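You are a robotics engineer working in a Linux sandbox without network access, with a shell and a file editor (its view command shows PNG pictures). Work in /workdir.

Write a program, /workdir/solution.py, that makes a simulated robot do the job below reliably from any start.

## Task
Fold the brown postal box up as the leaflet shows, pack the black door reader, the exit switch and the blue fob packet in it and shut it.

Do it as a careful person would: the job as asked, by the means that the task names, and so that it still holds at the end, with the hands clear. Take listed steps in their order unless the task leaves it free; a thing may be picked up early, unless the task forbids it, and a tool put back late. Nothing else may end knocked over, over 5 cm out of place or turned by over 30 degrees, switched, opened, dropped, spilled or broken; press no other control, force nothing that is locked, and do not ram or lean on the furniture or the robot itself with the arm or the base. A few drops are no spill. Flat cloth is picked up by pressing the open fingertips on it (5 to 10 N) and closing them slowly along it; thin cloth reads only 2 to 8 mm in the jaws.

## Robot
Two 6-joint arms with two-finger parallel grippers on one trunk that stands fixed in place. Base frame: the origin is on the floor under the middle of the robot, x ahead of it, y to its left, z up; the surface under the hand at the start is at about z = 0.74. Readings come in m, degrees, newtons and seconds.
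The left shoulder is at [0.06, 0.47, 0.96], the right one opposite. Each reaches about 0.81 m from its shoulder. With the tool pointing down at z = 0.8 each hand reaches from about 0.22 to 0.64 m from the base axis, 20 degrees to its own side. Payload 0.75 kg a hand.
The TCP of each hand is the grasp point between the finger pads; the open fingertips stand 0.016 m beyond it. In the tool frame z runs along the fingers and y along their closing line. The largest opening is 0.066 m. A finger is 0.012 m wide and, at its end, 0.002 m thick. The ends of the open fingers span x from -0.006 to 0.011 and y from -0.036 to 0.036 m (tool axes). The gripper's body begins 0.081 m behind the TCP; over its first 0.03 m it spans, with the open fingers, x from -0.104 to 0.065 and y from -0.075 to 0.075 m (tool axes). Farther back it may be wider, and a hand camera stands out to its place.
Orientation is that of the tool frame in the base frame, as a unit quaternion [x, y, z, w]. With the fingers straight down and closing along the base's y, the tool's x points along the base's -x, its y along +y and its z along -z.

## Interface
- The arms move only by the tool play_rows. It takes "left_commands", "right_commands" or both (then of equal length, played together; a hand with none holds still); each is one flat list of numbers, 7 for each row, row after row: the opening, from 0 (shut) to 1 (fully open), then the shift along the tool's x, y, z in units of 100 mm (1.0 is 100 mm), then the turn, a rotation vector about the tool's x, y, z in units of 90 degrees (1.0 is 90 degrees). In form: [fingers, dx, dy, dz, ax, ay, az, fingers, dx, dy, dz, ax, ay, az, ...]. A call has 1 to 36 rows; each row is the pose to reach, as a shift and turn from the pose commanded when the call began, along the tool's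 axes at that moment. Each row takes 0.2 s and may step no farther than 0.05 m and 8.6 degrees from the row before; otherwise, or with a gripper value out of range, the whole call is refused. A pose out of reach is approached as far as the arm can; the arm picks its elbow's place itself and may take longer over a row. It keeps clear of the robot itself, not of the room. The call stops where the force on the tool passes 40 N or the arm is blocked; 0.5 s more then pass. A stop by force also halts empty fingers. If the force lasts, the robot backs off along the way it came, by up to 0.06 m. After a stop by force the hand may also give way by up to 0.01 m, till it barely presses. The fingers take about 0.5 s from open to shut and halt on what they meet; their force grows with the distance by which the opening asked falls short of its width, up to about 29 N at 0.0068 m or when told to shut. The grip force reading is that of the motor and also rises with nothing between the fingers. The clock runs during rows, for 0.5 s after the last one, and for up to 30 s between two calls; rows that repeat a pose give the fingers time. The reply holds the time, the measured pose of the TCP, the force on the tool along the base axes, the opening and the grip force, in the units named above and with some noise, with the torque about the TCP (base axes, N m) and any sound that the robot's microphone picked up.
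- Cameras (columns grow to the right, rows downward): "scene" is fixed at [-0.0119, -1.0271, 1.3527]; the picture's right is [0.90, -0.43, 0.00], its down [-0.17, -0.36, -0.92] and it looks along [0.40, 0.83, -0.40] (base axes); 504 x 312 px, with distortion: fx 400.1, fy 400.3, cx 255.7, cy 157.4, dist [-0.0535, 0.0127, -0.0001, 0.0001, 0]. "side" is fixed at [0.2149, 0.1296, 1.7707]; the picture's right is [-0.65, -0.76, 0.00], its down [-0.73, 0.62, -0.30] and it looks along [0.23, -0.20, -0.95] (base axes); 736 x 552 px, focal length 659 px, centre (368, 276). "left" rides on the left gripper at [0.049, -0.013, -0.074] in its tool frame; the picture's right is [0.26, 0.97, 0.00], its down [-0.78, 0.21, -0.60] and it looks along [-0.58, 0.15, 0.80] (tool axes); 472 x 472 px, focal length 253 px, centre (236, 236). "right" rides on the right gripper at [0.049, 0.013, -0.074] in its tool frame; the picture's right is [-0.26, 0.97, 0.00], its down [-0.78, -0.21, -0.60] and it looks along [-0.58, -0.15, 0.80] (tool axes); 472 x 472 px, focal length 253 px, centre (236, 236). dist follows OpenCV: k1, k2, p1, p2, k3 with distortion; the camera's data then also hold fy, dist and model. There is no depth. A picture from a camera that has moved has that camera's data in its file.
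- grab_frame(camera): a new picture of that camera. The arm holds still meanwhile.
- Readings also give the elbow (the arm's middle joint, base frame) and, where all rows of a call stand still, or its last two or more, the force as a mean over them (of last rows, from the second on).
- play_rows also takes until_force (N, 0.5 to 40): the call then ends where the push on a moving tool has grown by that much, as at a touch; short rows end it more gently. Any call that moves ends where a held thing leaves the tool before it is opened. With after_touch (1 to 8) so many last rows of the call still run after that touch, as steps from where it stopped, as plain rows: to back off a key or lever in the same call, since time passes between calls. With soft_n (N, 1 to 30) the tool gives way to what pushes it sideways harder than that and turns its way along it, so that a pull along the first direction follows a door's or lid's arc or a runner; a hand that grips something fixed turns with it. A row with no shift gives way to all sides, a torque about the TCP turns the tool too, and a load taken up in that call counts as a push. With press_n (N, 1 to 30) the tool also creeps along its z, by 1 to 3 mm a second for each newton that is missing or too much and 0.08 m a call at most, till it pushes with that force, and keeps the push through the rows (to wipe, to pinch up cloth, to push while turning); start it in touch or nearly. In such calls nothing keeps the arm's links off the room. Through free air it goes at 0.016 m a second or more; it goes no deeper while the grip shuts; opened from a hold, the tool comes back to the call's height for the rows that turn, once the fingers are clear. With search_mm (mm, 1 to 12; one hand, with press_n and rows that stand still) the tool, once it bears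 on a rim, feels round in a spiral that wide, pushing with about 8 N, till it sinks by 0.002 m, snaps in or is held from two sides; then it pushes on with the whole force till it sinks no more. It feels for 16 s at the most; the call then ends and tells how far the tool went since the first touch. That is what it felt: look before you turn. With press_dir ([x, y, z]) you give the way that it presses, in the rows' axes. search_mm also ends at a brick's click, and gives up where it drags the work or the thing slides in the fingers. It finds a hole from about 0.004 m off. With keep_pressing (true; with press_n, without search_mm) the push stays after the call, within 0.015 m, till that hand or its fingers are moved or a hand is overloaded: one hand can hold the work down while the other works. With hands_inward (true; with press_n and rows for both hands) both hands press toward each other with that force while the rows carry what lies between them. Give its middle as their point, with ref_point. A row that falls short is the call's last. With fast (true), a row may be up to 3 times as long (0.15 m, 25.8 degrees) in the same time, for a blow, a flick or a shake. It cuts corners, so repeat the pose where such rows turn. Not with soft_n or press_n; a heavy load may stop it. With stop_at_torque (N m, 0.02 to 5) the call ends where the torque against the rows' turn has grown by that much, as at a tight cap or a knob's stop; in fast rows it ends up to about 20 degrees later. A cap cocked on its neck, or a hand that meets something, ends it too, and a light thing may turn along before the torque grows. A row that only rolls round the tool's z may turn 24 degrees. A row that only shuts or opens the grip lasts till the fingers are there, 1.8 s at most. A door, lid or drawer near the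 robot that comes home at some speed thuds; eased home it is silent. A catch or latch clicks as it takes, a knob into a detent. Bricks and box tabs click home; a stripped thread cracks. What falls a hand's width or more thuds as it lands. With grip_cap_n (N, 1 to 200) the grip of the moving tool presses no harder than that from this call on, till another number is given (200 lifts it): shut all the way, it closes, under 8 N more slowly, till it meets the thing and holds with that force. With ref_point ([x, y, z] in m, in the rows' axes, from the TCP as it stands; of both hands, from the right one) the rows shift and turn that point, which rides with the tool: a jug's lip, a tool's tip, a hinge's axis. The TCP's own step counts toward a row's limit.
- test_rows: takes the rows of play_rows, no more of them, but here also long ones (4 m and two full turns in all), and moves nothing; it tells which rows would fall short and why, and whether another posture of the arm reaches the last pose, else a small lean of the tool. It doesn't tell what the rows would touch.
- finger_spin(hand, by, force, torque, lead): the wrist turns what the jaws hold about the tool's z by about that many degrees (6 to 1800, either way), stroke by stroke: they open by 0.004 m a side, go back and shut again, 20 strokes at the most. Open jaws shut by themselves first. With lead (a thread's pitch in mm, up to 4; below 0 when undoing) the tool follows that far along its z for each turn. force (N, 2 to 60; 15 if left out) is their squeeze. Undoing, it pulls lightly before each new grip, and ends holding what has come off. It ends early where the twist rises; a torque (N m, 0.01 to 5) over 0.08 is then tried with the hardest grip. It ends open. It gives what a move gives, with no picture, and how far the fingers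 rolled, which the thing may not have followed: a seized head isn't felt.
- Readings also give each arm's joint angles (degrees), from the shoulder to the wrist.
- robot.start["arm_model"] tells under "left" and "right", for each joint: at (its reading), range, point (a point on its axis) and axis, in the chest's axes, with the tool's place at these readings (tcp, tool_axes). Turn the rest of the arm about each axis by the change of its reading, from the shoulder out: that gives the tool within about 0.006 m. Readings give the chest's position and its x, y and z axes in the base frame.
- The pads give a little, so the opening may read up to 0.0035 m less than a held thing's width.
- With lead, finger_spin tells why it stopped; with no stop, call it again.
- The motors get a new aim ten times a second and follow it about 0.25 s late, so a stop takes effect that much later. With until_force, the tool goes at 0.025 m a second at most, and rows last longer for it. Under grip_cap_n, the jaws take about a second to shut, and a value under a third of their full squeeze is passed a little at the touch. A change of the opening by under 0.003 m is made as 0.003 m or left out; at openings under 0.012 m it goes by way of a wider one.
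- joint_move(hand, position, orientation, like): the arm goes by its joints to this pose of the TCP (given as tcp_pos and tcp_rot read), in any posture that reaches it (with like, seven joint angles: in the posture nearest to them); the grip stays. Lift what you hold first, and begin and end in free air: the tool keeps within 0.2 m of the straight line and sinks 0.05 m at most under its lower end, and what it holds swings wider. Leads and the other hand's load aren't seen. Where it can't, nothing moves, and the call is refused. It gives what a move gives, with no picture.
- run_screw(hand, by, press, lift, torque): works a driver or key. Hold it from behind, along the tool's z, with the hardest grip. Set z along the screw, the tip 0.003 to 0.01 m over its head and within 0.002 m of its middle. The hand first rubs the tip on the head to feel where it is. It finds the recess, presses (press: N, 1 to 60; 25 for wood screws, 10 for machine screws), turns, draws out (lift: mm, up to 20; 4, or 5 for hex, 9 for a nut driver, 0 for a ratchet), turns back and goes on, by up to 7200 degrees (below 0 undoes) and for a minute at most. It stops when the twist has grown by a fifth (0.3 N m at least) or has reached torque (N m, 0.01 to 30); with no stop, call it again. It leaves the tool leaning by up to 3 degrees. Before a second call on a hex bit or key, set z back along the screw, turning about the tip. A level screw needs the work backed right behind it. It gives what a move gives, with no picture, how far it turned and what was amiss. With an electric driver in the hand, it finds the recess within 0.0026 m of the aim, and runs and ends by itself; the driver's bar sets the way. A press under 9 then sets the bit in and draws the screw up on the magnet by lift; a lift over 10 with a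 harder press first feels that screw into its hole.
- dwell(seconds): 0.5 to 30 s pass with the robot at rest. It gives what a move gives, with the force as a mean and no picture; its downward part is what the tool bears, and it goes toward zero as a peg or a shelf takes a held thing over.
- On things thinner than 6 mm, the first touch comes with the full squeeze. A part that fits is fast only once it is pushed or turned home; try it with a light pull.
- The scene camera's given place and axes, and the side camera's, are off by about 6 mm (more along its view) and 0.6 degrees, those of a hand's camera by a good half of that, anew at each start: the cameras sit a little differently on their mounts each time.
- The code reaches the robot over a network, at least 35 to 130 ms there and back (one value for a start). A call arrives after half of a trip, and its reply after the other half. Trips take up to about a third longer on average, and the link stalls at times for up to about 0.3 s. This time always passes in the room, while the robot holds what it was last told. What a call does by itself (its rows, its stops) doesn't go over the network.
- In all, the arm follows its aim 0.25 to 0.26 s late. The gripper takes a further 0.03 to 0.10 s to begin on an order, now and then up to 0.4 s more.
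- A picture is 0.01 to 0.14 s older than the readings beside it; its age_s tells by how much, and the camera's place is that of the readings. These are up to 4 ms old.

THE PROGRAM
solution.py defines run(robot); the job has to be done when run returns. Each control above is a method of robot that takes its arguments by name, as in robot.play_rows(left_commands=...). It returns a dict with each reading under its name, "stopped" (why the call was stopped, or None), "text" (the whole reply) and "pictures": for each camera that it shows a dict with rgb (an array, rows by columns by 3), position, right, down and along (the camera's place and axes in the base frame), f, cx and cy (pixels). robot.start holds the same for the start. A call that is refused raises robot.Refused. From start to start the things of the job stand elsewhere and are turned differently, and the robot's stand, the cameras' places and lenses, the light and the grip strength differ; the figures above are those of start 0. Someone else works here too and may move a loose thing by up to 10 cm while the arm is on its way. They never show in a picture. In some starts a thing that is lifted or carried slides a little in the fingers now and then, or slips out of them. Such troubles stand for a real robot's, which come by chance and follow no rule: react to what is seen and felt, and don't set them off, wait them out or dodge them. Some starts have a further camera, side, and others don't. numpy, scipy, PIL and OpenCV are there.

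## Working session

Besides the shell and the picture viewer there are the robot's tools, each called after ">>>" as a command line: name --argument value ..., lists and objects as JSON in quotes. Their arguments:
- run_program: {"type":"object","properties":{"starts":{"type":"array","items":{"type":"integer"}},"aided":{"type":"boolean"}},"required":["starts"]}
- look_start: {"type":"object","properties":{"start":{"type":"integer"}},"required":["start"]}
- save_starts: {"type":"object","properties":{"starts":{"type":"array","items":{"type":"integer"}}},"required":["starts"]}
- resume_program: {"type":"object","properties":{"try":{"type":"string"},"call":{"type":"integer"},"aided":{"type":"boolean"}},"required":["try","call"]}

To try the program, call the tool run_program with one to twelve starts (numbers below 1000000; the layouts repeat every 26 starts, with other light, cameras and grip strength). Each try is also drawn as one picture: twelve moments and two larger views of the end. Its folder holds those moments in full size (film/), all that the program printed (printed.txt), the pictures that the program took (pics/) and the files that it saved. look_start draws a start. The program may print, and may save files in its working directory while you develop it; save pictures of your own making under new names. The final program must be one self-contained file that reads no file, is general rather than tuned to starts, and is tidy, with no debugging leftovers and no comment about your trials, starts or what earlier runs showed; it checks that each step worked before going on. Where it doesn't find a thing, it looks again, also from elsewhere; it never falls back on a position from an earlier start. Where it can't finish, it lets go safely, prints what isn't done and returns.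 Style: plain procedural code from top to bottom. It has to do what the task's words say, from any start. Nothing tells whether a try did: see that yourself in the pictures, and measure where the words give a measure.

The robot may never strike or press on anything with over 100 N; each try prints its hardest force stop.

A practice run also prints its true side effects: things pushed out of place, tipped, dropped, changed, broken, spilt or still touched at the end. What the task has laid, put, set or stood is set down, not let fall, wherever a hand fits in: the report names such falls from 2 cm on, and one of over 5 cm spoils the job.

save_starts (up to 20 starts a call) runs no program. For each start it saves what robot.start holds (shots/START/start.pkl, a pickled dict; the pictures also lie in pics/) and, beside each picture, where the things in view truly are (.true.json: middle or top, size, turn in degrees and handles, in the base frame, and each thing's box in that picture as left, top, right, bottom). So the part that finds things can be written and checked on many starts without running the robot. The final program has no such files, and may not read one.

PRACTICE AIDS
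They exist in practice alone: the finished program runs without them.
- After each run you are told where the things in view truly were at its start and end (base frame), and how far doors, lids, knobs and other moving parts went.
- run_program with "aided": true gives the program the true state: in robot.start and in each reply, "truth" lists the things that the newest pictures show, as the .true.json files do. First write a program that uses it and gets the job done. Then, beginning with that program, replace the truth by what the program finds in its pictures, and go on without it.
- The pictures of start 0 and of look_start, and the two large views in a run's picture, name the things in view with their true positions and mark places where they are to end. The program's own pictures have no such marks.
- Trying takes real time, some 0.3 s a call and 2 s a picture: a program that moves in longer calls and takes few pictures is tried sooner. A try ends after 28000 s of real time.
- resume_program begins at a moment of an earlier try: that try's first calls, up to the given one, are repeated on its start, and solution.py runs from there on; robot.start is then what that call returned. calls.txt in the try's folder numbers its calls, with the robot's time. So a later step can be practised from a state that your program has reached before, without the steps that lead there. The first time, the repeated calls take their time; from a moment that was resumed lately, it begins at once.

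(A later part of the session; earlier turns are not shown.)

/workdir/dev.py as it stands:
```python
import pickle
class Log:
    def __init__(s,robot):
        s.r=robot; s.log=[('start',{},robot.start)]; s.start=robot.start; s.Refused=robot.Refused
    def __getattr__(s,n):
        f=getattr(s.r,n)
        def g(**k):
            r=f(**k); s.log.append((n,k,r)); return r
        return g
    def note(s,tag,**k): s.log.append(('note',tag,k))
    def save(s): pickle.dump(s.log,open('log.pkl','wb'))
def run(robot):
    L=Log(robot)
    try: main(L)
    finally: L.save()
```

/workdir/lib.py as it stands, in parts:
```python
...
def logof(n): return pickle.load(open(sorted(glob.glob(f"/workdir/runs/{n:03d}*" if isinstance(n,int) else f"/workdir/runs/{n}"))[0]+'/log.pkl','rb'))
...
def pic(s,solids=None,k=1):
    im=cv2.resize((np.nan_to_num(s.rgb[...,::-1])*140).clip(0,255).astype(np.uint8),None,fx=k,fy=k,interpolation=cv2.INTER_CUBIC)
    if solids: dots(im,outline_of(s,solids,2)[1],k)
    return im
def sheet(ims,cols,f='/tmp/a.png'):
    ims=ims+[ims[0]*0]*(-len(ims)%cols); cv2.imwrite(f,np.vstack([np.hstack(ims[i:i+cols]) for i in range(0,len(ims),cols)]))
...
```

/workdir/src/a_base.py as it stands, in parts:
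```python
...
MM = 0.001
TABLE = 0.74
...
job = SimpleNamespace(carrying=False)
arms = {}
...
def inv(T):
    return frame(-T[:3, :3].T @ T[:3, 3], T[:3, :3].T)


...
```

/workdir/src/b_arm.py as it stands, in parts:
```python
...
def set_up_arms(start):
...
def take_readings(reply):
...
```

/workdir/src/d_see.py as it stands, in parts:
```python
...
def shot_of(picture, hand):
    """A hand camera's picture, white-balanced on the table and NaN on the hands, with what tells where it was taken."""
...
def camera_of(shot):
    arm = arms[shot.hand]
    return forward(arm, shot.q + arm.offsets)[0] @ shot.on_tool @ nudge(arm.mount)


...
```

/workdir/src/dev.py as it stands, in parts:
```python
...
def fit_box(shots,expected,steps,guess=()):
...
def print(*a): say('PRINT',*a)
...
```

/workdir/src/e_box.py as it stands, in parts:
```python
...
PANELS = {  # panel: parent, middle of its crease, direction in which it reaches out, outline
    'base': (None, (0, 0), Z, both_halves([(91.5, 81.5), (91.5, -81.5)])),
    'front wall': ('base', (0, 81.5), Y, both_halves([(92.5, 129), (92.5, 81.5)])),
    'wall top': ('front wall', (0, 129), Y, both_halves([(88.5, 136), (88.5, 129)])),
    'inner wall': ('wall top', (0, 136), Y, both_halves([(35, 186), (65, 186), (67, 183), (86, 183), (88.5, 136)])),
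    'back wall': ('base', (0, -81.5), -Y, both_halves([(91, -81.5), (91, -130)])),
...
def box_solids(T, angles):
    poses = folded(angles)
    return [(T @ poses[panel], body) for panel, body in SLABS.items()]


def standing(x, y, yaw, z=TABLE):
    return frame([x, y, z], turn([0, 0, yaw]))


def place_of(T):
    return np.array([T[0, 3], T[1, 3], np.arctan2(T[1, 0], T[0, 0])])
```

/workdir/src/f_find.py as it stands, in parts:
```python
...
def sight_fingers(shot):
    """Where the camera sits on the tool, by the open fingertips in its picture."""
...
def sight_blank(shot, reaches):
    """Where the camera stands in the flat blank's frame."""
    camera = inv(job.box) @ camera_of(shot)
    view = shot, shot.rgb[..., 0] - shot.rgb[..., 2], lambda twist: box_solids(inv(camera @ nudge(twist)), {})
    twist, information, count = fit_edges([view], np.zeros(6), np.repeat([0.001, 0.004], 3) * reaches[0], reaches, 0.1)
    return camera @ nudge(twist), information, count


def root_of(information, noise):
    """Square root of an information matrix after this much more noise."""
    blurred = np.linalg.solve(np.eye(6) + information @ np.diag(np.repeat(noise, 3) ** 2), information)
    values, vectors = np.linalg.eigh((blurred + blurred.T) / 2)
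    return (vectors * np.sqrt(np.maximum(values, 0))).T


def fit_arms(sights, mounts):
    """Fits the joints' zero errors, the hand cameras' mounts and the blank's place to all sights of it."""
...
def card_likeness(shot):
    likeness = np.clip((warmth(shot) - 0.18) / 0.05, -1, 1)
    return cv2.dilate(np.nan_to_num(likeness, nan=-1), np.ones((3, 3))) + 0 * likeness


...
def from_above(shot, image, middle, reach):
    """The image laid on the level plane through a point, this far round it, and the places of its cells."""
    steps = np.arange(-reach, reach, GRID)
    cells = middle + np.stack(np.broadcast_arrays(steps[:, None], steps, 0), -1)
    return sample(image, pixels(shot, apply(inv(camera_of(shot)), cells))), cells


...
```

```bash
cd /workdir && cat src/h_steps.py src/i_run.py; cat src/dev.py; cat build.sh all.py x3.py
```

```text
# ---------------------------------------------------------------- the steps; each tells whether it has worked

VIEWS = {  # fingertips' place over the blank, heading and lean
    'left': [(0, 115, 185, -90, 5), (-50, 130, 90, 0, 5), (90, 90, 65, -90, 10), (-80, 90, 65, -130, 5), (-50, -60, 75, -30, 20)],
    'right': [(0, -275, 185, 90, 5), (-40, -280, 95, 0, 8), (80, -270, 75, 90, 15), (-85, -275, 70, 110, 5), (-40, -110, 75, 65, 40)]}
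FOLDING, LID_FOLDING, PACKING = (0.394, 0.205), (0.39, 0.17), (0.375, 0.055)
SIDES = {'far side': 139.5, 'near side': -139.5}
EARS = ('far front ear', 'near front ear', 'near back ear', 'far back ear')


def find_blank():
    """Finds the blank roughly, from high above the table."""
    for y in (0.18, 0.33, 0.08):
        shot = look_from('left', frame([0.36, y, 1.05], heading(-10, -4)))
        card, cells = from_above(shot, card_likeness(shot), np.array([0.42, 0.08, TABLE]), 0.36)
        if (card > 0).sum() > 2500:
            job.box = standing(*np.median(cells[card > 0], 0)[:2] + [0, 0.06], 0)
            job.box, _, share = fit_box([shot], {}, (30, 15, 8, 4))
            if share > AGREED:
                return
    raise Trouble('the blank is not to be seen')


def calibrate(count):
    """Fits the arms to the blank as seen from so many poses of each hand. Tells whether enough of the sights agree."""
    sights, mounts = [], []
    for hand in HANDS:
        for i, (*point, yaw, lean) in enumerate(VIEWS[hand][:count]):
            shot = look_from(hand, placed(np.array(point), heading(yaw, lean)))
            mount, information, seen = sight_fingers(shot)
            if seen > 70:
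                mounts.append((hand, mount, root_of(information, [0.4 * MM, 0.005])))
            if i == 0:
                job.box = fit_box([shot], {}, (15, 8, 4))[0]
            camera, information, fitted = sight_blank(shot, (20, 10, 5, 3, 3))
            sights.append((shot, camera, root_of(information, [0.6 * MM, 0.002])))
            error = fit_arms(sights, mounts)
            rp_cal(hand, seen, fitted, error)
            if fitted < 40 or error > 1.5:
                sights.pop()
                fit_arms(sights, mounts)
        park(hand)
    return all(sum(shot.hand == hand for shot, _, _ in sights) > 0.7 * count for hand in HANDS)


def lay_out():
    """Finds the blank, slides it to where both hands reach it and calibrates the arms on it."""
    park('right')
    find_blank()
    if not calibrate(2):
        return False
    bring_to(*FOLDING, 7)
    return calibrate(5)


def bend(hand, panel, edge, R, place, top=34):
    """Prises a flap up until it stands clear of the table; its crease keeps about half of a bend of 18 degrees or more."""
    for attempt in range(4):
        if job.angles[panel] < 13:
            bring_to(*place, 6 if attempt else 22)
            reached = prise(hand, panel, edge, R, top)
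            if reached >= 18:
                job.angles[panel] = min(job.angles[panel] + reached / 2, top / 2) - 2
            survey(hand, steps=(8, 4))
    if job.angles[panel] < 13:
        raise Trouble(f'the {panel} does not come up')


def raise_sides():
    for side, x in reversed(SIDES.items()):
        bend('left', side, (x, 0), heading(-90, 5), FOLDING)
    pin('right', 3, -73, heading(85, 46))
    for side, x in SIDES.items():
        if job.angles[side] < 87:
            sweep('left', side, (x, 35), heading(-90, 18), 157, tilt=20 if x > 0 else 0)
            front, back = (side.replace('side', end) for end in ('front ear', 'back ear'))
            job.angles[back] = -35
            survey('left', {side: 92, front: -35})
            job.angles[back] = job.angles[front]
    release('right')
    return min(job.angles[side] for side in SIDES) >= 87


def turn_ears_in():
    pin('right', -20, -265, heading(60, 30), 14)
    for ear in EARS:
        if job.angles[ear] < 60:
            fold_ear(ear)
            survey('left', {ear: 88, PANELS[ear][0]: 87})
    release('right')
    return min(job.angles[ear] for ear in EARS) >= 60


def hold_base():
    if not np.any(arms['right'].push):
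        pin('right', 5, -58, heading(75, 44))


def raise_front_wall():
    bend('left', 'inner wall', (-10, 183), heading(0), FOLDING, 45)
    hold_base()
    sweep('left', 'front wall', (0, 183), heading(0), 88, 'inner wall')
    crease_wall_top()
    job.angles.update({'wall top': 30, 'inner wall': 22})
    survey('left', {'front wall': 44})
    return job.angles['front wall'] >= 30


def roll_front_wall():
    if job.angles['front wall'] < 80:
        hold_base()
        clicked = roll_over()
        release('right')
        park('right')
        job.angles.update({panel: 90 for panel in (*SIDES, *EARS)})
        job.angles.update({'wall top': 80, 'inner wall': 100} if clicked else {'wall top': 45, 'inner wall': 60})
        survey('left', {'front wall': 90 if clicked else 52}, (4,) if clicked else (8, 4))
    if job.angles['front wall'] < 80:
        job.angles.update({'wall top': 45, 'inner wall': 60})
        return False
    job.angles.update({'front wall': 90, 'wall top': 90, 'inner wall': 90})
    pin('left', 0, 79, heading(-90, -10), 12, 53)
    move(left=way(push=-18 * Z), rest=2)
    rp('seat', 'left', 'front wall', 'wall top', 'inner wall')
    release('left')
    return True


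def raise_lid_flaps():
    bring_to(*LID_FOLDING, 8)
    bend('right', 'far wing', (127.5, -243), heading(90, 9), LID_FOLDING)
    bend('right', 'near wing', (-127.5, -225), heading(90, 5), LID_FOLDING)
    bend('right', 'lid flap', (0, -322), heading(0, 5), LID_FOLDING)
    bring_to(*LID_FOLDING, 7)
    mark('bent')
    pin('left', 15, -158, heading(-70, 30) @ rot('z', -60), 22)
    flaps = (('far wing', (127.5, -238), heading(90, 34), 148, 20, 86),
             ('near wing', (-127.5, -248), heading(107, 22), 156, 15, 88),
             ('lid flap', (30, -322), rot('x', 15) @ DOWN, 122, 10, 55))
    for panel, edge, R, top, tilt, least in flaps:
        if job.angles[panel] < least:
            sweep('right', panel, edge, R, top, tilt=tilt)
            survey('right', {panel: 0.68 * (top - 15)})
    release('left')
    return all(job.angles[panel] >= least for panel, *_, least in flaps)


def raise_back_wall():
    pin('left', 0, 20, heading(-90, 28), 15)
    if job.angles['back wall'] < 10:
        lift_lid()
        survey('right', {'back wall': 15})
    if job.angles['back wall'] >= 10:
        swing_back_up()
        job.angles['back wall'] = 42
    park('right')
    release('left')
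    survey('left', {'back wall': job.angles['back wall']})
    return job.angles['back wall'] > 30


SLOTS = {'door reader': (0, -45, 0, 15), 'exit switch': (31, 20, 90, 23), 'fob packet': (-31, 20, 90, 23)}
BOARD = TABLE + 8 * MM


def seek(name):
    """Looks over the table beside the box, and then over the box, for one of the goods."""
    for x, y, lean in ((0.41, -0.4, 3), (0.41, -0.28, 3), (0.41, -0.52, 3), (0.41, -0.16, 3), (0.33, -0.06, 15), (0.5, -0.2, 20)):
        shot = look_from('right', frame([x, y, 1.0], heading(90, lean)))
        found = find_good(shot, name, np.array([0.43, y + 0.004 * lean, BOARD]), 0.25)
        if found is not None:
            return found
    raise Trouble(f'the {name} is not to be seen')


def grasp_on(good, lean):
    """The tool's pose for taking a good that lies at this pose, leaning away from the right arm."""
    R = heading(0 if good[:2, 0] @ [1, 1] > 0 else 180, lean)
    return good @ frame(np.array([0, 0, 3.5 * MM]) - R @ (CORNER - [6, 0, 0]) * MM + Z * 6 * MM * np.sin(np.radians(lean)), R)


def apart(A, B):
    """How far two poses of a good differ, in mm at its middle or its ends."""
    x, y, yaw = place_of(inv(A) @ B)
    return max(np.hypot(x, y) / MM, 45 * abs(np.sin(yaw)))


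def make_room(grasp):
    """Slides the box off if its lid would be in the way of the hand."""
    body = apply(grasp, [(x, y, -0.081) for x in (-0.104, 0.065) for y in (-0.07, 0.07)])
    body += np.outer(np.maximum(0, TABLE + 0.14 - body[:, 2]), grasp[:3, 2] / grasp[2, 2])
    x, y, _ = place_of(job.box)
    clear = body[:, 1].max() + 0.25
    if grasp[1, 3] < y - 0.09 and y < clear and body[:, 0].min() < x + 0.11 and body[:, 0].max() > x - 0.11:
        park('right')
        bring_to(PACKING[0], clear + 0.01, 8)


def home_in(name, lean):
    """Brings the open hand to just above one of the goods, by looks from ever nearer. Gives its pose, or None."""
    found, change = seek(name), 100
    for _ in range(8):
        grasp, close = grasp_on(found, lean), change < 20
        if close:
            move(right=way(backed(grasp, 35)), step=0.02)
            settle('right', within=2 * MM, tries=2)
            shot = look('right')
        else:
            make_room(grasp)
            shot = look_from('right', backed(grasp, 110))
        before, found = found, find_good(shot, name, found[:3, 3], 0.13)
        change = 100 if found is None else apart(before, found)
        if close and change < 5:
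            return found
        if close and change >= 20:
            move(right=way(backed(grasp, 110)))
        if found is None:
            break
    return None


def holding(name):
    return abs(arms['right'].width / MM - GOODS[name][1]) < 5 and job.reply['right_grasp_force'] > 4


def pick(name, lean):
    """Takes one of the goods up. Gives its pose in the tool's frame, or None."""
    arm, found = arms['right'], home_in(name, lean)
    if found is None:
        return None
    grasp = grasp_on(found, lean)
    move(right=[way(backed(grasp, 24), 0.057), way(), way(raised(grasp, 3))], step=0.006)
    rp('lowered', 'right')
    if arm.pose[2, 3] - arm.aim[2, 3] < 5 * MM:
        for depth in np.arange(4.5, 15, 2.5):
            move(right=way(raised(grasp, -depth)), step=0.004)
            if arm.force[2] > 7:
                break
        rp('touched', 'right')
        sunk = min(0, max(arm.pose[2, 3] - grasp[2, 3] + 3.5 * MM, TABLE - BOARD))
        move(right=way(raised(grasp, sunk / MM)), step=0.004)
        settle('right', within=3 * MM, tries=2)
        move(right=way(grip=0), rest=5, options=dict(grip_cap_n=12))
        rp('gripped', 'right')
        held = inv(arm.pose) @ raised(found, sunk / MM)
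        if holding(name):
            job.carrying = True
            move(right=[way(raised(arm.aim, 8)), way(backed(raised(grasp, 8), 110))], step=0.015)
            return held
    open_hand(0.057)
    return None


def open_hand(width):
    """Lets go with the right hand and draws it back."""
    job.carrying = False
    move(right=[way(grip=width), way(push=[0, 0, 0]), way()], options=dict(grip_cap_n=200))
    move(right=[way(backed(arms['right'].aim, 25)), way(raised(backed(arms['right'].aim, 25), 40))], step=0.012)


def pack(name):
    x, y, yaw, lean = SLOTS[name]
    if job.box[1, 3] > 0.15:
        bring_to(*PACKING, 8)
    park('left')
    arm, held = arms['right'], pick(name, lean)
    if held is None:
        return False
    if abs(job.box[1, 3] - PACKING[1]) > 0.012:
        travel('right', frame([0.36, -0.36, 0.96], arm.aim[:3, :3]))
        bring_to(*PACKING, 8)
    goal = job.box @ frame(np.array([x, y, 3]) * MM, rot('z', yaw))
    T = grasp_on(goal, lean)
    if holding(name):
        travel('right', raised(T, 65))
    if holding(name):
        settle('right', within=2 * MM, tries=2)
        seen = find_good(look('right'), name, (arm.pose @ held)[:3, 3], 0.04)
        rp('carried', 'right')
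        if seen is not None:
            slid = inv(goal) @ T @ inv(arm.pose) @ seen
            T = frame(goal[:3, 0] * -slid[0, 3]) @ T
        move(right=[way(raised(T, 10)), way()], step=0.012)
    if not holding(name):
        open_hand(JAWS)
        return False
    job.carrying = False
    move(right=[way(raised(T, -2)), way(push=-3 * Z), way()], step=0.003)
    rp('set down', 'right')
    open_hand(0.054)
    found = find_good(look_from('right', backed(T, 110)), name, goal[:3, 3], 0.06)
    rp_packed(name, found)
    return found is not None and apart(found, goal) < 10


def lid_is_down():
    """Looks at the box; once the lid has been swung over, it has either sprung up halfway or lies on the box."""
    park('right')
    if job.angles['lid'] < 20:
        survey('left')
    else:
        survey('left', {'lid': 70}, (8, 4), [{'back wall': 49, 'lid flap': 73}, {'back wall': 88, 'lid flap': 88}])
    return job.angles['back wall'] > 70 and job.angles['lid'] > 82


def shut_box():
    if lid_is_down():
        travel('left', tuck(92, 85, 0).T, JAWS)
    else:
        bring_to(*PACKING, 22)
        swing_lid_over()
    press_lid_home()
    shut = lid_is_down()
    park('left')
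    return shut


STEPS = [('lay the blank out', lay_out), ('raise the sides', raise_sides), ('turn the ears in', turn_ears_in),
         ('raise the front wall', raise_front_wall), ('roll the front wall over', roll_front_wall),
         ("raise the lid's wings and flap", raise_lid_flaps), ('raise the back wall', raise_back_wall),
         *((f'pack the {name}', lambda name=name: pack(name)) for name in SLOTS), ('shut the box', shut_box)]


def begin(robot):
    job.robot, job.box = robot, np.eye(4)
    job.angles = {panel: 0 for panel in PANELS if panel != 'base'}
    set_up_arms(robot.start)


def set_down():
    """Puts what the right hand carries down on the table, clear of the box."""
    arm = arms['right']
    travel('right', frame([0.42, -0.27, TABLE + 0.06], arm.pose[:3, :3]))
    while arm.force[2] < 7 and arm.aim[2, 3] > TABLE + 0.008:
        move(right=way(raised(arm.aim, -2.5)))
    open_hand(JAWS)


def let_go():
    """Frees both hands and parks them."""
    for arm in arms.values():
        sent = arm.sent
        aim_at_reading(arm)
        arm.sent, arm.grip = sent, min(arm.grip, arm.width / JAWS)
    if job.carrying:
        set_down()
    for hand, arm in arms.items():
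        move(**{hand: [way(grip=min(JAWS, arm.width + 0.012)), way()]}, options=dict(grip_cap_n=200))
        release(hand)
        park(hand)


def attempt(step):
    try:
        return step()
    except (Trouble, job.robot.Refused) as trouble:
        print(trouble)
        let_go()
        return False


def run(robot):
    begin(robot)
    for done, (_, step) in enumerate(STEPS):
        if not any(attempt(step) for _ in range(4)):
            attempt(let_go)
            print('Not done:', ', '.join(name for name, _ in STEPS[done:]))
            return
    print('The box is folded, packed and shut.')


import pickle, time
np.set_printoptions(precision=1,suppress=True,linewidth=170)
class Log:
    def __init__(s,robot):
        s.r=robot; s.log=[('start',{},robot.start)]; s.start=robot.start; s.Refused=robot.Refused; s.n=globals().get('N0',0)
    def __getattr__(s,n):
        f=getattr(s.r,n)
        def g(**k):
            r=f(**k); s.n+=1; s.log.append((n,k,r if n=='grab_frame' else {a:b for a,b in r.items() if a!='pictures'})); s.last=r; watch(r); return r
        return g
    def note(s,tag,**k): s.log.append(('note',tag,k))
    def save(s): pickle.dump(s.log,open('log.pkl','wb'))
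def short(n): return n.replace('brown postal box','').strip().replace('right','near').replace('left','far').replace('lid wing','wing').replace('black ','').replace('blue ','')
def abbr(n): return ''.join(w[0] for w in n.split())
def truth(r=None): return {short(t['name']):t for t in (r or getattr(job.robot,'last',job.reply)).get('truth',[])}
OUT=[]; MUTE=set(); SEEN={}; HELP=False
def say(*a):
    OUT.append(f'[{job.robot.n}] '+' '.join(str(x) for x in a))
def watch(r):
    if r.get('stopped') and 'left the tool' not in r['stopped']: say('STOP',r['stopped'][:110])
    if r.get('heard'): say('heard',r['heard'])
    for n,t in truth(r).items():
        if n in GOODS or n in('','order board'):
            c=np.array(t['centre'])
            if n in SEEN and np.linalg.norm(c-SEEN[n])>0.025 and min(np.linalg.norm(c-a.pose[:3,3]) for a in arms.values())>0.04 and not job.carrying and not getattr(job,'sliding',0): say('JUMP',n or 'box',(SEEN[n]*1000).round(),(c*1000).round(),t.get('yaw'),t.get('tilt'))
            SEEN[n]=c
def snapshot(): return pickle.dumps(({k:v for k,v in vars(job).items() if k not in('robot','reply','shots')},arms))
def mark(tag):
    job.robot.note('mark',name=tag,n=job.robot.n,state=snapshot()); say('MARK',tag,'t=%d'%job.reply['clock'])
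def restore(robot):
    import base64
    j,a=pickle.loads(base64.b64decode(STATE)); vars(job).update(j); arms.update(a); job.reply=robot.start
def hand_spheres(hand,w):
    S=[(3-0.07*d,s*(w*500+1+0.21*d),17-d,5+0.27*d) for s in(-1,1) for d in (4,12,22,35,50,68,84)]
    S+=[(0,42,-90,30),(0,-42,-90,30),(0,0,-100,36),(0,0,-135,33),(0,0,-170,33),(0,0,-205,36),(-82,0,-105,30),(-45,0,-115,22),(52,-13 if hand=='left' else 13,-80,19)]
    return np.array(S)*MM
def arm_spheres(hand,q,w):
    a=arms[hand]; T=np.eye(4); P=[]
    for j in range(6):
        P.append(apply(T,a.points[j])); T=T@hinge(a.points[j],a.axes[j],q[j]-a.at[j])
    S=hand_spheres(hand,w); S[:,:3]=apply(T@a.tool,S[:,:3])
    return np.vstack([S,[[*(P[2]+(P[4]-P[2])*t),0.033] for t in np.linspace(0,0.9,7)]])
def gap():
    A,B=[arm_spheres(h,arms[h].q+arms[h].offsets,arms[h].grip*JAWS) for h in HANDS]
    return round(1000*(np.linalg.norm(A[:,None,:3]-B[None,:,:3],axis=2)-A[:,None,3]-B[None,:,3]).min())
def true_angles(r=None): return {n:t['now'] for n,t in truth(r).items() if 'now' in t and n in PANELS}
def true_box(r=None):
    P,Q=[],[]; A={**job.angles,**true_angles(r)}; F=folded(A)
    for n,t in truth(r).items():
        if n=='': P.append([0,0]); Q.append(t['centre'][:2])
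        if n in('front wall','back wall','near side','far side','lid','lid flap','wall top','inner wall'):
            P.append(apply(F[n],np.array([*PANELS[n][1],1.5])*MM)[:2]); Q.append(t['pivot'][:2])
    if len(P)<3: return None
    P,Q=np.array(P,float),np.array(Q,float)
    p,q=P-P.mean(0),Q-Q.mean(0); yaw=np.arctan2((p[:,0]*q[:,1]-p[:,1]*q[:,0]).sum(),(p*q).sum())
    return standing(*(Q.mean(0)-rot('z',np.degrees(yaw))[:2,:2]@P.mean(0)),yaw)
def rp(tag,h,*N):
    if tag.split()[0] in MUTE and not job.reply['stopped']: tag='#'+tag
    a=arms[h]; A=true_angles(); b=truth().get('')
    say('  ',tag,*[' '.join('%.1f'%v for v in fingertip(h,s))+' |' for s in(-1,1)],'F',*a.force.round().astype(int),'g',job.reply[h+'_grasp_force'],[A.get(n) for n in N] or '',*(np.round(apply(inv(job.box)@job.to_cal,b['centre'])*1000).astype(int) if b and hasattr(job,'to_cal') else ''),('gap',gap()) if gap()<15 else '','ASTRAY' if a.astray else '')
CAL=[]
def rp_cal(hand,seen,fitted,error): CAL.append(f'{seen}/{fitted}/{error:.1f}')
def rp_packed(name,found):
    t=truth().get(name); b=true_box()
    say('packed',name,'seen',None if found is None else (place_of(inv(job.box)@found)*[1000,1000,57.3]).round(),'true',t and b is not None and (apply(inv(b),t['centre'])*1000).round(),t and (t['yaw'],t['tilt']))
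_calibrate,_survey,_fit_box,_find_good,_bring_to=calibrate,survey,fit_box,find_good,bring_to
def calibrate(count):
    CAL.clear(); ok=_calibrate(count); b=true_box()
    if b is not None: job.to_cal=job.box@inv(b)
    say('cal',*CAL,place_of(job.box)*[1000,1000,57.3],'off',b is not None and (place_of(job.box)-place_of(b))*[1000,1000,57.3]); return ok
def bring_to(*a):
    job.sliding=1; _bring_to(*a); job.sliding=0
def fit_box(shots,expected,steps,guess=()):
    job.robot.note('fit_box',state=snapshot(),shots=[{**vars(s),'rgb':s.rgb.astype(np.float16),'light':None} for s in shots],expected=expected,steps=steps,guess=guess,truth=job.robot.last.get('truth'),n=job.robot.n)
    place,angles,agrees=_fit_box(shots,expected,steps,guess); b=true_box()
    if not hasattr(job,'to_cal') or CAL_BUSY(): return place,angles,agrees
    A=true_angles(); off=(place_of(place)-place_of(job.to_cal@b))*[1000,1000,57.3] if b is not None else np.zeros(3)
    bad={n:v for n,v in A.items() if abs(angles[n]-v)>4}
    say('see',shots[0].hand[0],(place_of(place)*[1000,1000,57.3]).round().astype(int),'err',off,*[f'{abbr(n)}={angles[n]:.0f}'+(f'({A[n]:.0f})' if n in A else '') for n in angles if n in expected or n in bad],'q %d %.2f'%job.quality,'' if agrees>AGREED else 'no' if guess or job.angles['back wall']>25 and expected.get('lid') else 'DISAGREES',('gap',gap()) if gap()<15 else '')
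    if HELP and b is not None:
        if np.abs(off*[1,1,2.5]).max()>4 or not agrees: place,agrees=job.to_cal@b,True; say('HELPED')
        angles={**angles,**{n:v for n,v in bad.items() if abs(angles[n]-v)>7}}
    return place,angles,agrees
def CAL_BUSY():
    import sys; return sys._getframe(2).f_code.co_name not in('survey','<genexpr>')
def find_good(shot,name,near,within):
    job.robot.note('find_good',state=snapshot(),shot={**vars(shot),'rgb':shot.rgb.astype(np.float16),'light':None},name=name,near=near,within=within,truth=job.robot.last.get('truth'),n=job.robot.n)
    T=_find_good(shot,name,near,within); t=truth().get(name)
    say('good',abbr(name),None if T is None else (T[:3,3]*1000).round(),'err',t and T is not None and ((T[:3,3]-apply(job.to_cal,t['centre'])+[0,0,.009])*1000).round(),t and T is not None and round((np.degrees(place_of(T)[2])-t['yaw']+90)%180-90),'q %.2f'%job.quality[0])
    return T
def steps_from(first,last=99):
    for i,(name,step) in list(enumerate(STEPS))[first:last+1]:
        for _ in range(4):
            if attempt(step): break
            say('AGAIN',name)
        else: let_go(); raise Trouble(name)
        mark('s%d'%i)
def print(*a): say('PRINT',*a)
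def run(robot):
    L=Log(robot); job.robot=L
    try:
        if 'STATE' in globals(): restore(L)
        else: begin(L)
        main(L)
    except Exception:
        import traceback; say(traceback.format_exc()[-500:])
    finally:
        L.save(); open('out.txt','w').write('\n'.join(OUT)+'\n')
#!/bin/bash
# build.sh exp.py [run_dir mark]
cd /workdir
cat src/[a-z]_*.py > solution.py
if [ -n "$2" ]; then python3 - "$2" "$3" >> solution.py <<'PY'
import pickle,sys,base64
L=pickle.load(open(sys.argv[1]+'/log.pkl','rb'))
m=[r for n,k,r in L if n=='note' and k=='mark' and r['name']==sys.argv[2]][-1]
print('STATE =',repr(base64.b64encode(m['state']).decode())); print('N0 =',m['n']); print('resume call',m['n'],file=sys.stderr)
PY
fi
cat src/dev.py $1 >> solution.py
python3 -m py_compile solution.py
def main(robot):
    MUTE.update(['press','squeeze','lifted','forked','swept','firm'])
    steps_from(0)
_tuck=tuck
def main(robot):
    global tuck
    def bad(y,z,tilt=11,push=(0,0)):
        if y<72 and z<70: raise Trouble('sabotage')
        return _tuck(y,z,tilt,push)
    tuck=bad
    say('first',attempt(shut_box))
    tuck=_tuck
    steps_from(10)
    say('third',attempt(shut_box))
```

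```bash
cd /workdir && cat lib.py && cat runs/076_start185/out.txt | cut -c1-200 && ls runs/076_start185 runs/076_start185/pics | head -40
```

```text
import pickle,sys,glob
exec(''.join(open(f).read() for f in sorted(glob.glob('/workdir/src/[a-z]_*.py'))))
np.set_printoptions(precision=2,suppress=True,linewidth=190)
def logof(n): return pickle.load(open(sorted(glob.glob(f"/workdir/runs/{n:03d}*" if isinstance(n,int) else f"/workdir/runs/{n}"))[0]+'/log.pkl','rb'))
def state(n,name=None):
    m=[r for k,t,r in logof(n) if k=='note' and t=='mark' and name in(None,r['name'])][-1]
    j,a=pickle.loads(m['state']); vars(job).update(j); arms.update(a)
def shots_of(n):
    out=[]
    for k,a,r in logof(n):
        if k=='note': continue
        if 'left_tcp_pos' in r: take_readings(r)
        if k=='grab_frame':
            c=a['camera']; s=shot_of(r['pictures'][c],c if c in HANDS else None); s.truth=r.get('truth'); s.name=c; out.append(s)
    return out
def canvas(shot,k=3): return cv2.resize(shot.rgb[...,::-1].astype(np.uint8),None,fx=k,fy=k,interpolation=cv2.INTER_CUBIC)
def dots(im,at,k=3,col=(0,0,255),r=1):
    for u,v in at*k:
        if abs(u)<1e4 and abs(v)<1e4: cv2.circle(im,(int(u),int(v)),r,col,-1)
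def rect(s,cam,x0,x1,y0,y1,z,k,grid=10):
    xs=x0+(np.arange(int((x1-x0)*k))+.5)/k; ys=y1-(np.arange(int((y1-y0)*k))+.5)/k
    Xg,Yg=np.meshgrid(xs,ys); uv=(pixels(s,apply(inv(cam),np.stack([Xg,Yg,0*Xg+z],-1)*MM))-.5).astype(np.float32)
    im=cv2.remap(s.rgb[...,::-1].astype(np.uint8),uv[...,0],uv[...,1],cv2.INTER_CUBIC)
    for x in range(int(np.ceil(x0/grid))*grid,int(x1),grid):
        for y in range(int(np.ceil(y0/grid))*grid,int(y1),grid): cv2.circle(im,(int((x-x0)*k),int((y1-y)*k)),2,(0,0,255),-1)
        cv2.putText(im,str(x),(int((x-x0)*k)-14,14),0,.4,(255,255,255))
    for y in range(int(np.ceil(y0/grid))*grid,int(y1),grid): cv2.putText(im,str(y),(0,int((y1-y)*k)+4),0,.4,(255,255,255))
    return im
def notes(n,tag): return [r for k,t,r in logof(n) if k=='note' and t==tag]
def unpack(r):
    j,a=pickle.loads(r['state']); vars(job).update(j); arms.update(a); out=[]
    for d in r.get('shots') or [r['shot']]:
        s=SimpleNamespace(**d); s.rgb=s.rgb.astype(np.float32); s.light=s.rgb.max(2); out.append(s)
    return out
def pic(s,solids=None,k=1):
    im=cv2.resize((np.nan_to_num(s.rgb[...,::-1])*140).clip(0,255).astype(np.uint8),None,fx=k,fy=k,interpolation=cv2.INTER_CUBIC)
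    if solids: dots(im,outline_of(s,solids,2)[1],k)
    return im
def sheet(ims,cols,f='/tmp/a.png'):
    ims=ims+[ims[0]*0]*(-len(ims)%cols); cv2.imwrite(f,np.vstack([np.hstack(ims[i:i+cols]) for i in range(0,len(ims),cols)]))
def _short(n): return n.replace('brown postal box','').strip().replace('right','near').replace('left','far').replace('lid wing','wing').replace('black ','').replace('blue ','')
def ab(n): return ''.join(w[0] for w in n.split())
def truth_of(r):
    T={_short(t['name']):t for t in r['truth']}; A={n:t['now'] for n,t in T.items() if 'now' in t and n in PANELS}
    P,Q=[],[]; F=folded({**job.angles,**A})
    for n,t in T.items():
        if n=='': P.append([0,0]); Q.append(t['centre'][:2])
        if n in('front wall','back wall','near side','far side','lid','lid flap','wall top','inner wall'):
            P.append(apply(F[n],np.array([*PANELS[n][1],1.5])*MM)[:2]); Q.append(t['pivot'][:2])
    if len(P)<3 or not hasattr(job,'to_cal'): return None,A,T
    P,Q=np.array(P,float),np.array(Q,float)
    p,q=P-P.mean(0),Q-Q.mean(0); yaw=np.arctan2((p[:,0]*q[:,1]-p[:,1]*q[:,0]).sum(),(p*q).sum())
    return job.to_cal@standing(*(Q.mean(0)-rot('z',np.degrees(yaw))[:2,:2]@P.mean(0)),yaw),A,T
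[18] cal 82/249/0.1 82/96/0.3 82/301/1.7 74/101/0.5 [445.7  51.6   0. ] off [-4.3  1.7  0. ]
[18] AGAIN lay the blank out
[36] cal 82/276/0.1 82/99/0.4 82/301/1.6 76/98/0.4 [446.4  52.2  -0. ] off [-3.6  2.4 -0. ]
[36] AGAIN lay the blank out
[54] cal 82/278/0.1 82/97/0.3 82/308/1.7 76/99/0.5 [446.7  52.2   0. ] off [-3.3  2.4  0. ]
[54] AGAIN lay the blank out
[72] cal 82/266/0.1 82/98/0.4 82/296/1.7 78/100/0.5 [446.7  52.3  -0. ] off [-3.3  2.4 -0. ]
[72] AGAIN lay the blank out
[78] Traceback (most recent call last):
  File "solution.py", line 1547, in run
    main(L)
    ~~~~^^^
  File "solution.py", line 1554, in main
    steps_from(0)
    ~~~~~~~~~~^^^
  File "solution.py", line 1539, in steps_from
    else: let_go(); raise Trouble(name)
                    ^^^^^^^^^^^^^^^^^^^
<run_path>.Trouble: lay the blank out

runs/076_start185:
calls.txt
film
film.png
log.pkl
out.txt
pics
printed.txt
solution.py

runs/076_start185/pics:
000_left.json
000_left.png
000_right.json
000_right.png
000_scene.json
000_scene.png
000_side.json
000_side.png
004_left.json
004_left.png
008_left.json
008_left.png
012_left.json
012_left.png
017_right.json
017_right.png
021_right.json
021_right.png
027_left.json
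027_left.png
031_left.json
031_left.png
035_left.json
035_left.png
040_right.json
040_right.png
044_right.json
044_right.png
050_left.json
```

```bash
cd /workdir && grep -h "cal " runs/07[156]_start*/out.txt | cut -c1-200 | awk '{ $1=""; print }' | head -80
```

```text
 cal 82/294/0.1 82/100/0.5 82/326/0.4 80/98/0.5 [500.4 200.8 -0. ] off [0.3 0.9 0. ]
 cal 82/268/0.1 82/95/0.4 82/169/0.4 43/120/0.4 82/101/0.6 81/284/0.5 79/94/0.6 82/184/0.6 60/181/0.7 80/139/0.7 [391.9 205.2 -0.3] off [1.5 1.5 0.1]
 cal 81/250/0.1 82/96/0.4 81/326/0.3 82/91/0.5 [343.6 146.2 0.7] off [-6.5 -3.7 0.7]
 cal 82/261/0.2 82/101/0.5 82/167/0.5 82/117/0.6 82/97/0.9 81/321/0.8 82/92/0.8 81/183/0.7 82/227/0.8 81/157/0.8 [386.8 204.2 1.3] off [-6.5 -0.6 0.1]
 cal 82/312/0.3 82/101/0.6 81/305/0.5 82/93/0.5 [400.7 198.7 -0.2] off [ 0.6 -1.2 -0.2]
 cal 82/275/0.3 82/99/0.6 82/172/0.6 72/117/0.6 82/96/0.6 81/314/0.6 80/91/0.6 82/192/0.6 82/200/0.6 82/145/0.7 [396.6 210.6 -0.2] off [ 2.5 -1.1 -0.2]
 cal 82/249/0.2 82/94/0.4 82/334/0.4 81/93/0.5 [447.3 52. 0.3] off [-2.7 2.2 0.3]
 cal 82/269/0.2 82/96/0.3 82/158/0.3 53/113/0.4 82/100/0.6 80/327/0.6 82/93/0.6 82/189/0.6 60/224/0.6 82/148/0.7 [394.8 209.8 0.6] off [-4.1 2.7 0.6]
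 cal 82/273/0.2 82/104/0.5 82/334/0.4 82/93/0.5 [349.2 97.7 0.2] off [-0.9 -2.2 0.2]
 cal 82/271/0.3 82/97/0.4 82/166/0.5 82/122/0.5 82/108/0.7 82/338/0.6 82/96/0.6 81/197/0.6 82/200/0.6 79/140/0.6 [395. 202.6 0.4] off [-2.2 -0.2 0.2]
 cal 81/250/0.1 82/99/0.6 81/342/0.6 82/92/0.7 [344.6 147.2 0.8] off [-5.6 -2.7 0.8]
 cal 82/262/0.2 82/99/0.5 82/174/0.5 79/124/0.6 82/100/0.6 81/338/0.6 82/93/0.6 81/189/0.7 82/222/0.7 80/147/0.8 [396.8 211.8 2. ] off [-4.5 1. 0.7]
 cal 82/264/0.2 82/98/0.6 80/328/0.5 78/90/0.6 [452.4 99.5 0.4] off [ 2.3 -0.4 0.4]
 cal 81/256/0.2 82/97/0.6 82/169/0.5 50/122/0.5 82/103/0.6 82/320/0.6 82/90/0.6 82/194/0.6 47/220/0.7 82/148/0.7 [394.1 207.8 -0.3] off [1.8 1.3 0.4]
 cal 82/261/0.1 82/97/0.5 82/310/0.4 78/92/0.5 [353.9 99.4 1. ] off [ 3.8 -0.6 1. ]
 cal 82/283/0.1 82/99/0.5 82/179/0.4 82/119/0.6 82/104/0.7 78/311/0.7 82/90/0.6 71/187/0.7 76/233/0.7 81/152/0.8 [398.6 213.9 -1. ] off [2.9 3.6 0.8]
 cal 82/274/0.1 82/96/0.6 82/304/0.5 79/90/0.5 [347.9 49.5 -0.5] off [-2.1 -0.4 -0.5]
 cal 82/273/0.1 82/99/0.5 82/170/0.5 82/121/0.5 82/99/0.8 82/315/0.7 82/88/0.7 82/187/0.7 82/226/0.7 80/161/0.8 [398.9 211.1 -0.5] off [ 0. -1.6 -0.6]
 cal 81/263/0.1 82/98/0.4 82/307/0.4 81/93/0.5 [401.9 147.3 0.6] off [ 1.8 -2.6 0.6]
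 cal 82/269/0.2 82/100/0.5 82/163/0.5 81/121/0.5 82/106/0.6 82/291/0.6 82/91/0.6 82/186/0.6 82/207/0.6 82/149/0.6 [397.6 210.5 -0.3] off [1.3 1.7 0.4]
 cal 82/261/0.3 82/95/0.5 80/339/0.4 79/93/0.5 [451.5 147.3 -0.4] off [ 1.4 -2.7 -0.4]
 cal 81/263/0.2 82/97/0.5 82/157/0.5 50/122/0.6 82/103/0.7 82/344/0.6 82/93/0.7 82/191/0.7 67/226/0.7 80/169/0.7 [404.3 205.4 -0.5] off [ 3.1 -2.1 -0.2]
 cal 82/268/0.3 82/96/0.5 82/300/0.5 82/94/0.5 [389.3 99. -0.2] off [-6.1 3.2 0.1]
 cal 82/276/0.4 82/99/0.5 82/172/0.6 80/114/0.6 82/99/0.7 81/321/0.6 82/92/0.6 82/195/0.7 82/224/0.7 81/160/0.7 [396. 210.7 0.4] off [-4.5 3.9 0.1]
 cal 81/237/0.1 82/100/0.4 81/309/0.5 78/95/0.5 [496. 201.6 0.9] off [-4.1 1.7 0.9]
 cal 80/269/0.1 82/100/0.6 82/169/0.6 43/125/0.6 82/106/0.6 80/288/0.6 78/96/0.6 82/195/0.6 47/148/0.6 81/112/0.7 [392.1 208.8 -1.2] off [-3.7 1. 0.6]
 cal 82/265/0.1 82/96/0.4 81/266/0.4 78/93/0.4 [401.5 104.5 0.2] off [1.4 4.6 0.2]
 cal 82/262/0.1 82/98/0.4 82/172/0.4 82/121/0.5 82/101/0.5 80/270/0.5 82/92/0.5 82/184/0.5 76/189/0.5 80/139/0.6 [402.1 204.3 -1.1] off [-0.1 4.5 0.5]
 cal 82/249/0.1 82/98/0.5 81/340/0.4 81/94/0.5 [444.5 100.1 -0. ] off [-5.6 0.2 -0. ]
 cal 82/275/0.2 82/102/0.4 82/172/0.5 50/119/0.5 82/108/0.6 82/340/0.5 82/92/0.6 82/195/0.6 64/206/0.6 81/148/0.7 [394.5 207.9 -0.1] off [-4.7 1. -0. ]
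 cal 82/259/0.2 82/98/0.4 82/343/0.4 82/98/0.6 [493.6 200.4 0.6] off [-6.5 0.6 0.6]
 cal 81/269/0.3 82/99/0.6 82/173/0.5 42/118/0.5 82/96/0.5 73/326/0.5 82/94/0.5 82/205/0.5 51/187/0.6 82/142/0.6 [401.5 210.2 -0.9] off [-7.4 2.7 0.3]
 cal 82/306/0.3 82/100/0.5 82/285/0.4 76/91/0.4 [454.7 99.5 -0.3] off [ 4.6 -0.5 -0.3]
 cal 81/281/0.2 82/103/0.5 82/178/0.5 46/113/0.5 82/103/0.7 81/287/0.6 82/93/0.6 82/191/0.6 49/194/0.6 81/140/0.7 [393.4 208. -0.3] off [ 4.6 0.1 -0.2]
 cal 82/275/0.1 82/102/0.5 82/246/0.4 82/97/0.6 [400.9 154.2 0. ] off [0.8 4.2 0. ]
 cal 82/274/0.2 82/101/0.5 82/174/0.4 78/126/0.5 82/105/0.7 82/252/0.7 82/95/0.7 82/192/0.7 82/213/0.7 82/134/0.8 [399.5 209.8 -0.6] off [1.3 6.2 0.2]
 cal 82/282/0.1 82/101/0.4 82/292/0.4 77/95/0.5 [397.5 202.3 0.1] off [-2.6 2.4 0.1]
 cal 82/289/0.2 82/98/0.5 82/166/0.5 82/113/0.5 82/103/0.7 82/289/0.7 77/95/0.7 82/192/0.8 76/230/0.8 82/160/0.9 [399.7 202.3 0.1] off [-0.4 2.5 0.1]
 cal 82/268/0.3 82/97/0.4 79/307/0.4 75/98/0.5 [446.8 52.9 -0.2] off [-3.2 3. -0.2]
 cal 81/284/0.4 82/98/0.4 82/170/0.4 47/115/0.4 82/105/0.6 79/309/0.5 82/96/0.6 82/196/0.6 66/211/0.6 80/146/0.7 [394.7 211.2 0.7] off [-2.6 1.7 -0. ]
 cal 81/276/0.3 82/100/0.6 82/333/0.5 80/94/0.6 [441.9 44.8 -0.7] off [-8.1 -5. -0.7]
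 cal 82/263/0.3 82/99/0.6 82/162/0.6 47/123/0.6 82/100/0.7 82/341/0.6 82/93/0.6 82/194/0.6 65/221/0.6 81/149/0.8 [395. 210.8 0. ] off [-6.3 -4.1 -0.6]
 cal 82/286/0.1 82/100/0.4 82/345/0.4 80/94/0.5 [497.3 194.6 1.1] off [-2.8 -5.2 1.1]
 cal 82/268/0.1 82/101/0.5 82/170/0.4 43/119/0.5 82/104/0.7 81/323/0.7 82/96/0.7 82/194/0.7 58/199/0.8 82/134/0.8 [392.1 209.4 -1.6] off [-2.7 0.8 0.6]
 cal 82/278/0.2 82/101/0.6 82/312/0.5 79/95/0.6 [455.7 148.4 0.2] off [ 5.6 -1.6 0.2]
 cal 81/270/0.2 81/102/0.5 82/167/0.5 36/118/0.6 82/106/0.6 82/302/0.6 82/92/0.6 82/196/0.7 51/220/0.7 82/147/0.8 [394.1 208.1 -0.5] off [ 7.7 -0.4 0.2]
 cal 82/306/0.2 82/97/0.5 82/290/0.4 79/91/0.5 [453. 47. -0.4] off [ 3. -2.9 -0.4]
 cal 80/268/0.2 82/99/0.4 82/163/0.4 48/111/0.4 82/93/0.6 82/298/0.5 82/90/0.5 82/185/0.6 56/184/0.6 81/135/0.6 [394.5 209. -0.2] off [ 3.8 -2.1 -0.4]
 cal 82/306/0.3 82/101/0.4 82/289/0.4 77/93/0.4 [454.5 99. -0.3] off [ 4.5 -0.9 -0.3]
 cal 81/281/0.2 82/102/0.5 82/173/0.4 45/119/0.4 82/102/0.6 79/292/0.6 82/94/0.6 82/193/0.6 46/194/0.6 82/131/0.6 [392.3 209.9 -0.6] off [ 4.5 0.2 -0.2]
 cal 82/266/0.3 82/99/0.5 82/299/0.4 75/95/0.5 [447.1 52.8 -0.3] off [-2.9 3. -0.3]
 cal 81/280/0.3 82/97/0.4 82/173/0.4 47/114/0.4 82/105/0.6 80/309/0.5 82/95/0.5 82/193/0.6 65/213/0.6 80/148/0.7 [394.2 208.2 0.5] off [-2.4 1.5 0.1]
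 cal 82/234/0.1 82/98/0.4 82/365/0.4 81/93/0.5 [342. 48.5 -1.2] off [-8. -1.4 -1.2]
 cal 82/276/0.1 82/101/0.5 82/162/0.5 82/121/0.6 82/103/0.7 82/353/0.6 82/93/0.6 80/188/0.7 82/228/0.7 82/157/0.8 [396.8 210.2 1. ] off [-5.4 -3.4 -0.5]
 cal 81/264/0.3 82/102/0.5 81/303/0.4 82/92/0.5 [404.9 101.7 0.1] off [4.9 1.8 0.1]
 cal 82/272/0.4 82/103/0.6 82/169/0.5 79/122/0.6 82/105/0.7 81/304/0.7 82/92/0.7 82/189/0.6 82/232/0.7 82/161/0.8 [401.2 202.4 -0.7] off [3.5 1.9 0.2]
 cal 82/271/0.1 82/102/0.4 81/355/0.4 82/94/0.6 [500.9 201. -0. ] off [ 0.8 1.2 -0. ]
 cal 80/284/0.1 82/101/0.4 82/165/0.4 42/115/0.4 82/101/0.6 82/293/0.5 82/92/0.6 82/186/0.6 73/201/0.7 81/147/0.7 [395.2 207.7 -0.1] off [1.5 2.1 0. ]
 cal 82/252/0.1 82/102/0.4 81/336/0.4 81/91/0.5 [343.9 148.4 -0. ] off [-6.2 -1.5 -0. ]
 cal 82/264/0.1 82/102/0.4 82/176/0.4 82/112/0.4 82/104/0.8 80/328/0.7 82/90/0.8 82/188/0.7 82/225/0.8 79/169/0.8 [389.1 207.1 2.3] off [-6.6 0.3 0.2]
 cal 82/299/0.1 82/98/0.5 82/317/0.4 78/94/0.5 [400.9 197.4 0.2] off [ 0.7 -2.5 0.2]
 cal 82/260/0.1 82/98/0.5 82/172/0.5 80/119/0.5 82/104/0.7 80/321/0.6 79/93/0.6 82/195/0.6 76/224/0.7 82/158/0.8 [394.7 213.4 -0.6] off [ 1.9 -0.1 -0.1]
 cal 82/249/0.1 82/96/0.3 82/301/1.7 74/101/0.5 [445.7 51.6 0. ] off [-4.3 1.7 0. ]
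 cal 82/276/0.1 82/99/0.4 82/301/1.6 76/98/0.4 [446.4 52.2 -0. ] off [-3.6 2.4 -0. ]
 cal 82/278/0.1 82/97/0.3 82/308/1.7 76/99/0.5 [446.7 52.2 0. ] off [-3.3 2.4 0. ]
 cal 82/266/0.1 82/98/0.4 82/296/1.7 78/100/0.5 [446.7 52.3 -0. ] off [-3.3 2.4 -0. ]
 cal 82/264/0.1 82/104/0.5 82/334/0.4 82/90/0.5 [349.3 99.3 -0.2] off [-0.8 -0.6 -0.2]
 cal 82/284/0.1 82/103/0.6 82/175/0.5 82/123/0.5 82/108/0.6 81/334/0.6 82/93/0.6 79/189/0.6 82/220/0.6 81/152/0.7 [397.1 199.5 0.1] off [-1.5 -0.3 0.3]
 cal 81/230/0.1 82/100/0.5 81/350/0.5 80/91/0.5 [344.9 147.9 0.5] off [-5.2 -2. 0.5]
 cal 82/272/0.1 82/101/0.4 82/160/0.4 82/122/0.5 82/106/0.6 80/334/0.6 82/90/0.6 76/191/0.7 76/226/0.7 82/146/0.8 [398.7 208.1 2.6] off [-4.1 0.7 0.7]
 cal 81/268/0.1 82/96/0.4 82/327/0.4 77/95/0.4 [451.5 99.2 0.2] off [ 1.4 -0.7 0.2]
 cal 82/269/0.1 82/98/0.3 82/162/0.4 56/113/0.4 82/104/0.6 80/309/0.6 82/93/0.6 82/193/0.6 42/195/0.6 82/133/0.7 [393.5 210.3 0.6] off [1.1 0.5 0.4]
 cal 82/279/0.2 82/97/0.6 80/308/0.5 80/94/0.5 [353.4 100. 0.7] off [3.3 0.1 0.7]
 cal 81/268/0.2 82/97/0.6 82/173/0.5 81/123/0.5 82/105/0.6 80/304/0.6 82/93/0.6 81/193/0.6 82/228/0.6 80/170/0.7 [395.4 202.3 -0.1] off [2.2 4.3 0.7]
```

```bash
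cd /workdir && cat > c185.py <<'E'
from lib import *
L=logof('076_start185')
job.box=np.eye(4); job.angles={p:0 for p in PANELS if p!='base'}
set_up_arms(L[0][2])
sights,mounts=[],[]; ims=[]; i=0
for k,a,r in L[1:]:
    if k=='note': continue
    take_readings(r)
    if k!='grab_frame': continue
    hand=a['camera']; shot=shot_of(r['pictures'][hand],hand); i+=1
    if i==1:
        card, cells = from_above(shot, card_likeness(shot), np.array([0.42, 0.08, TABLE]), 0.36)
        job.box = standing(*np.median(cells[card > 0], 0)[:2] + [0, 0.06], 0)
        job.box, _, share = fit_box([shot], {}, (30, 15, 8, 4)); print('find',place_of(job.box)*[1000,1000,57.3],share); continue
    mount, information, seen = sight_fingers(shot)
    if seen>70: mounts.append((hand, mount, root_of(information, [0.4 * MM, 0.005])))
    if i in(2,4):
        job.box,_,share = fit_box([shot], {}, (15, 8, 4)); print('fit',place_of(job.box)*[1000,1000,57.3],share)
    ims.append(pic(shot,box_solids(inv(camera_of(shot))@job.box,{})))
    camera, information, fitted = sight_blank(shot, (20, 10, 5, 3, 3))
    ims.append(pic(shot,box_solids(inv(camera),{})))
    sights.append((shot, camera, root_of(information, [0.6 * MM, 0.002])))
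    for _ in range(2):
        error=fit_arms(sights,mounts); print(hand,seen,fitted,error,np.degrees(arms[hand].offsets),arms[hand].mount*1000,place_of(job.box)*[1000,1000,57.3])
    if i==5: break
sheet(ims,4)
E
python3 c185.py
```

```text
Traceback (most recent call last):
  File "/workdir/c185.py", line 8, in <module>
    take_readings(r)
    ~~~~~~~~~~~~~^^^
  File "<string>", line 125, in take_readings
KeyError: 'left_tcp_pos'
```

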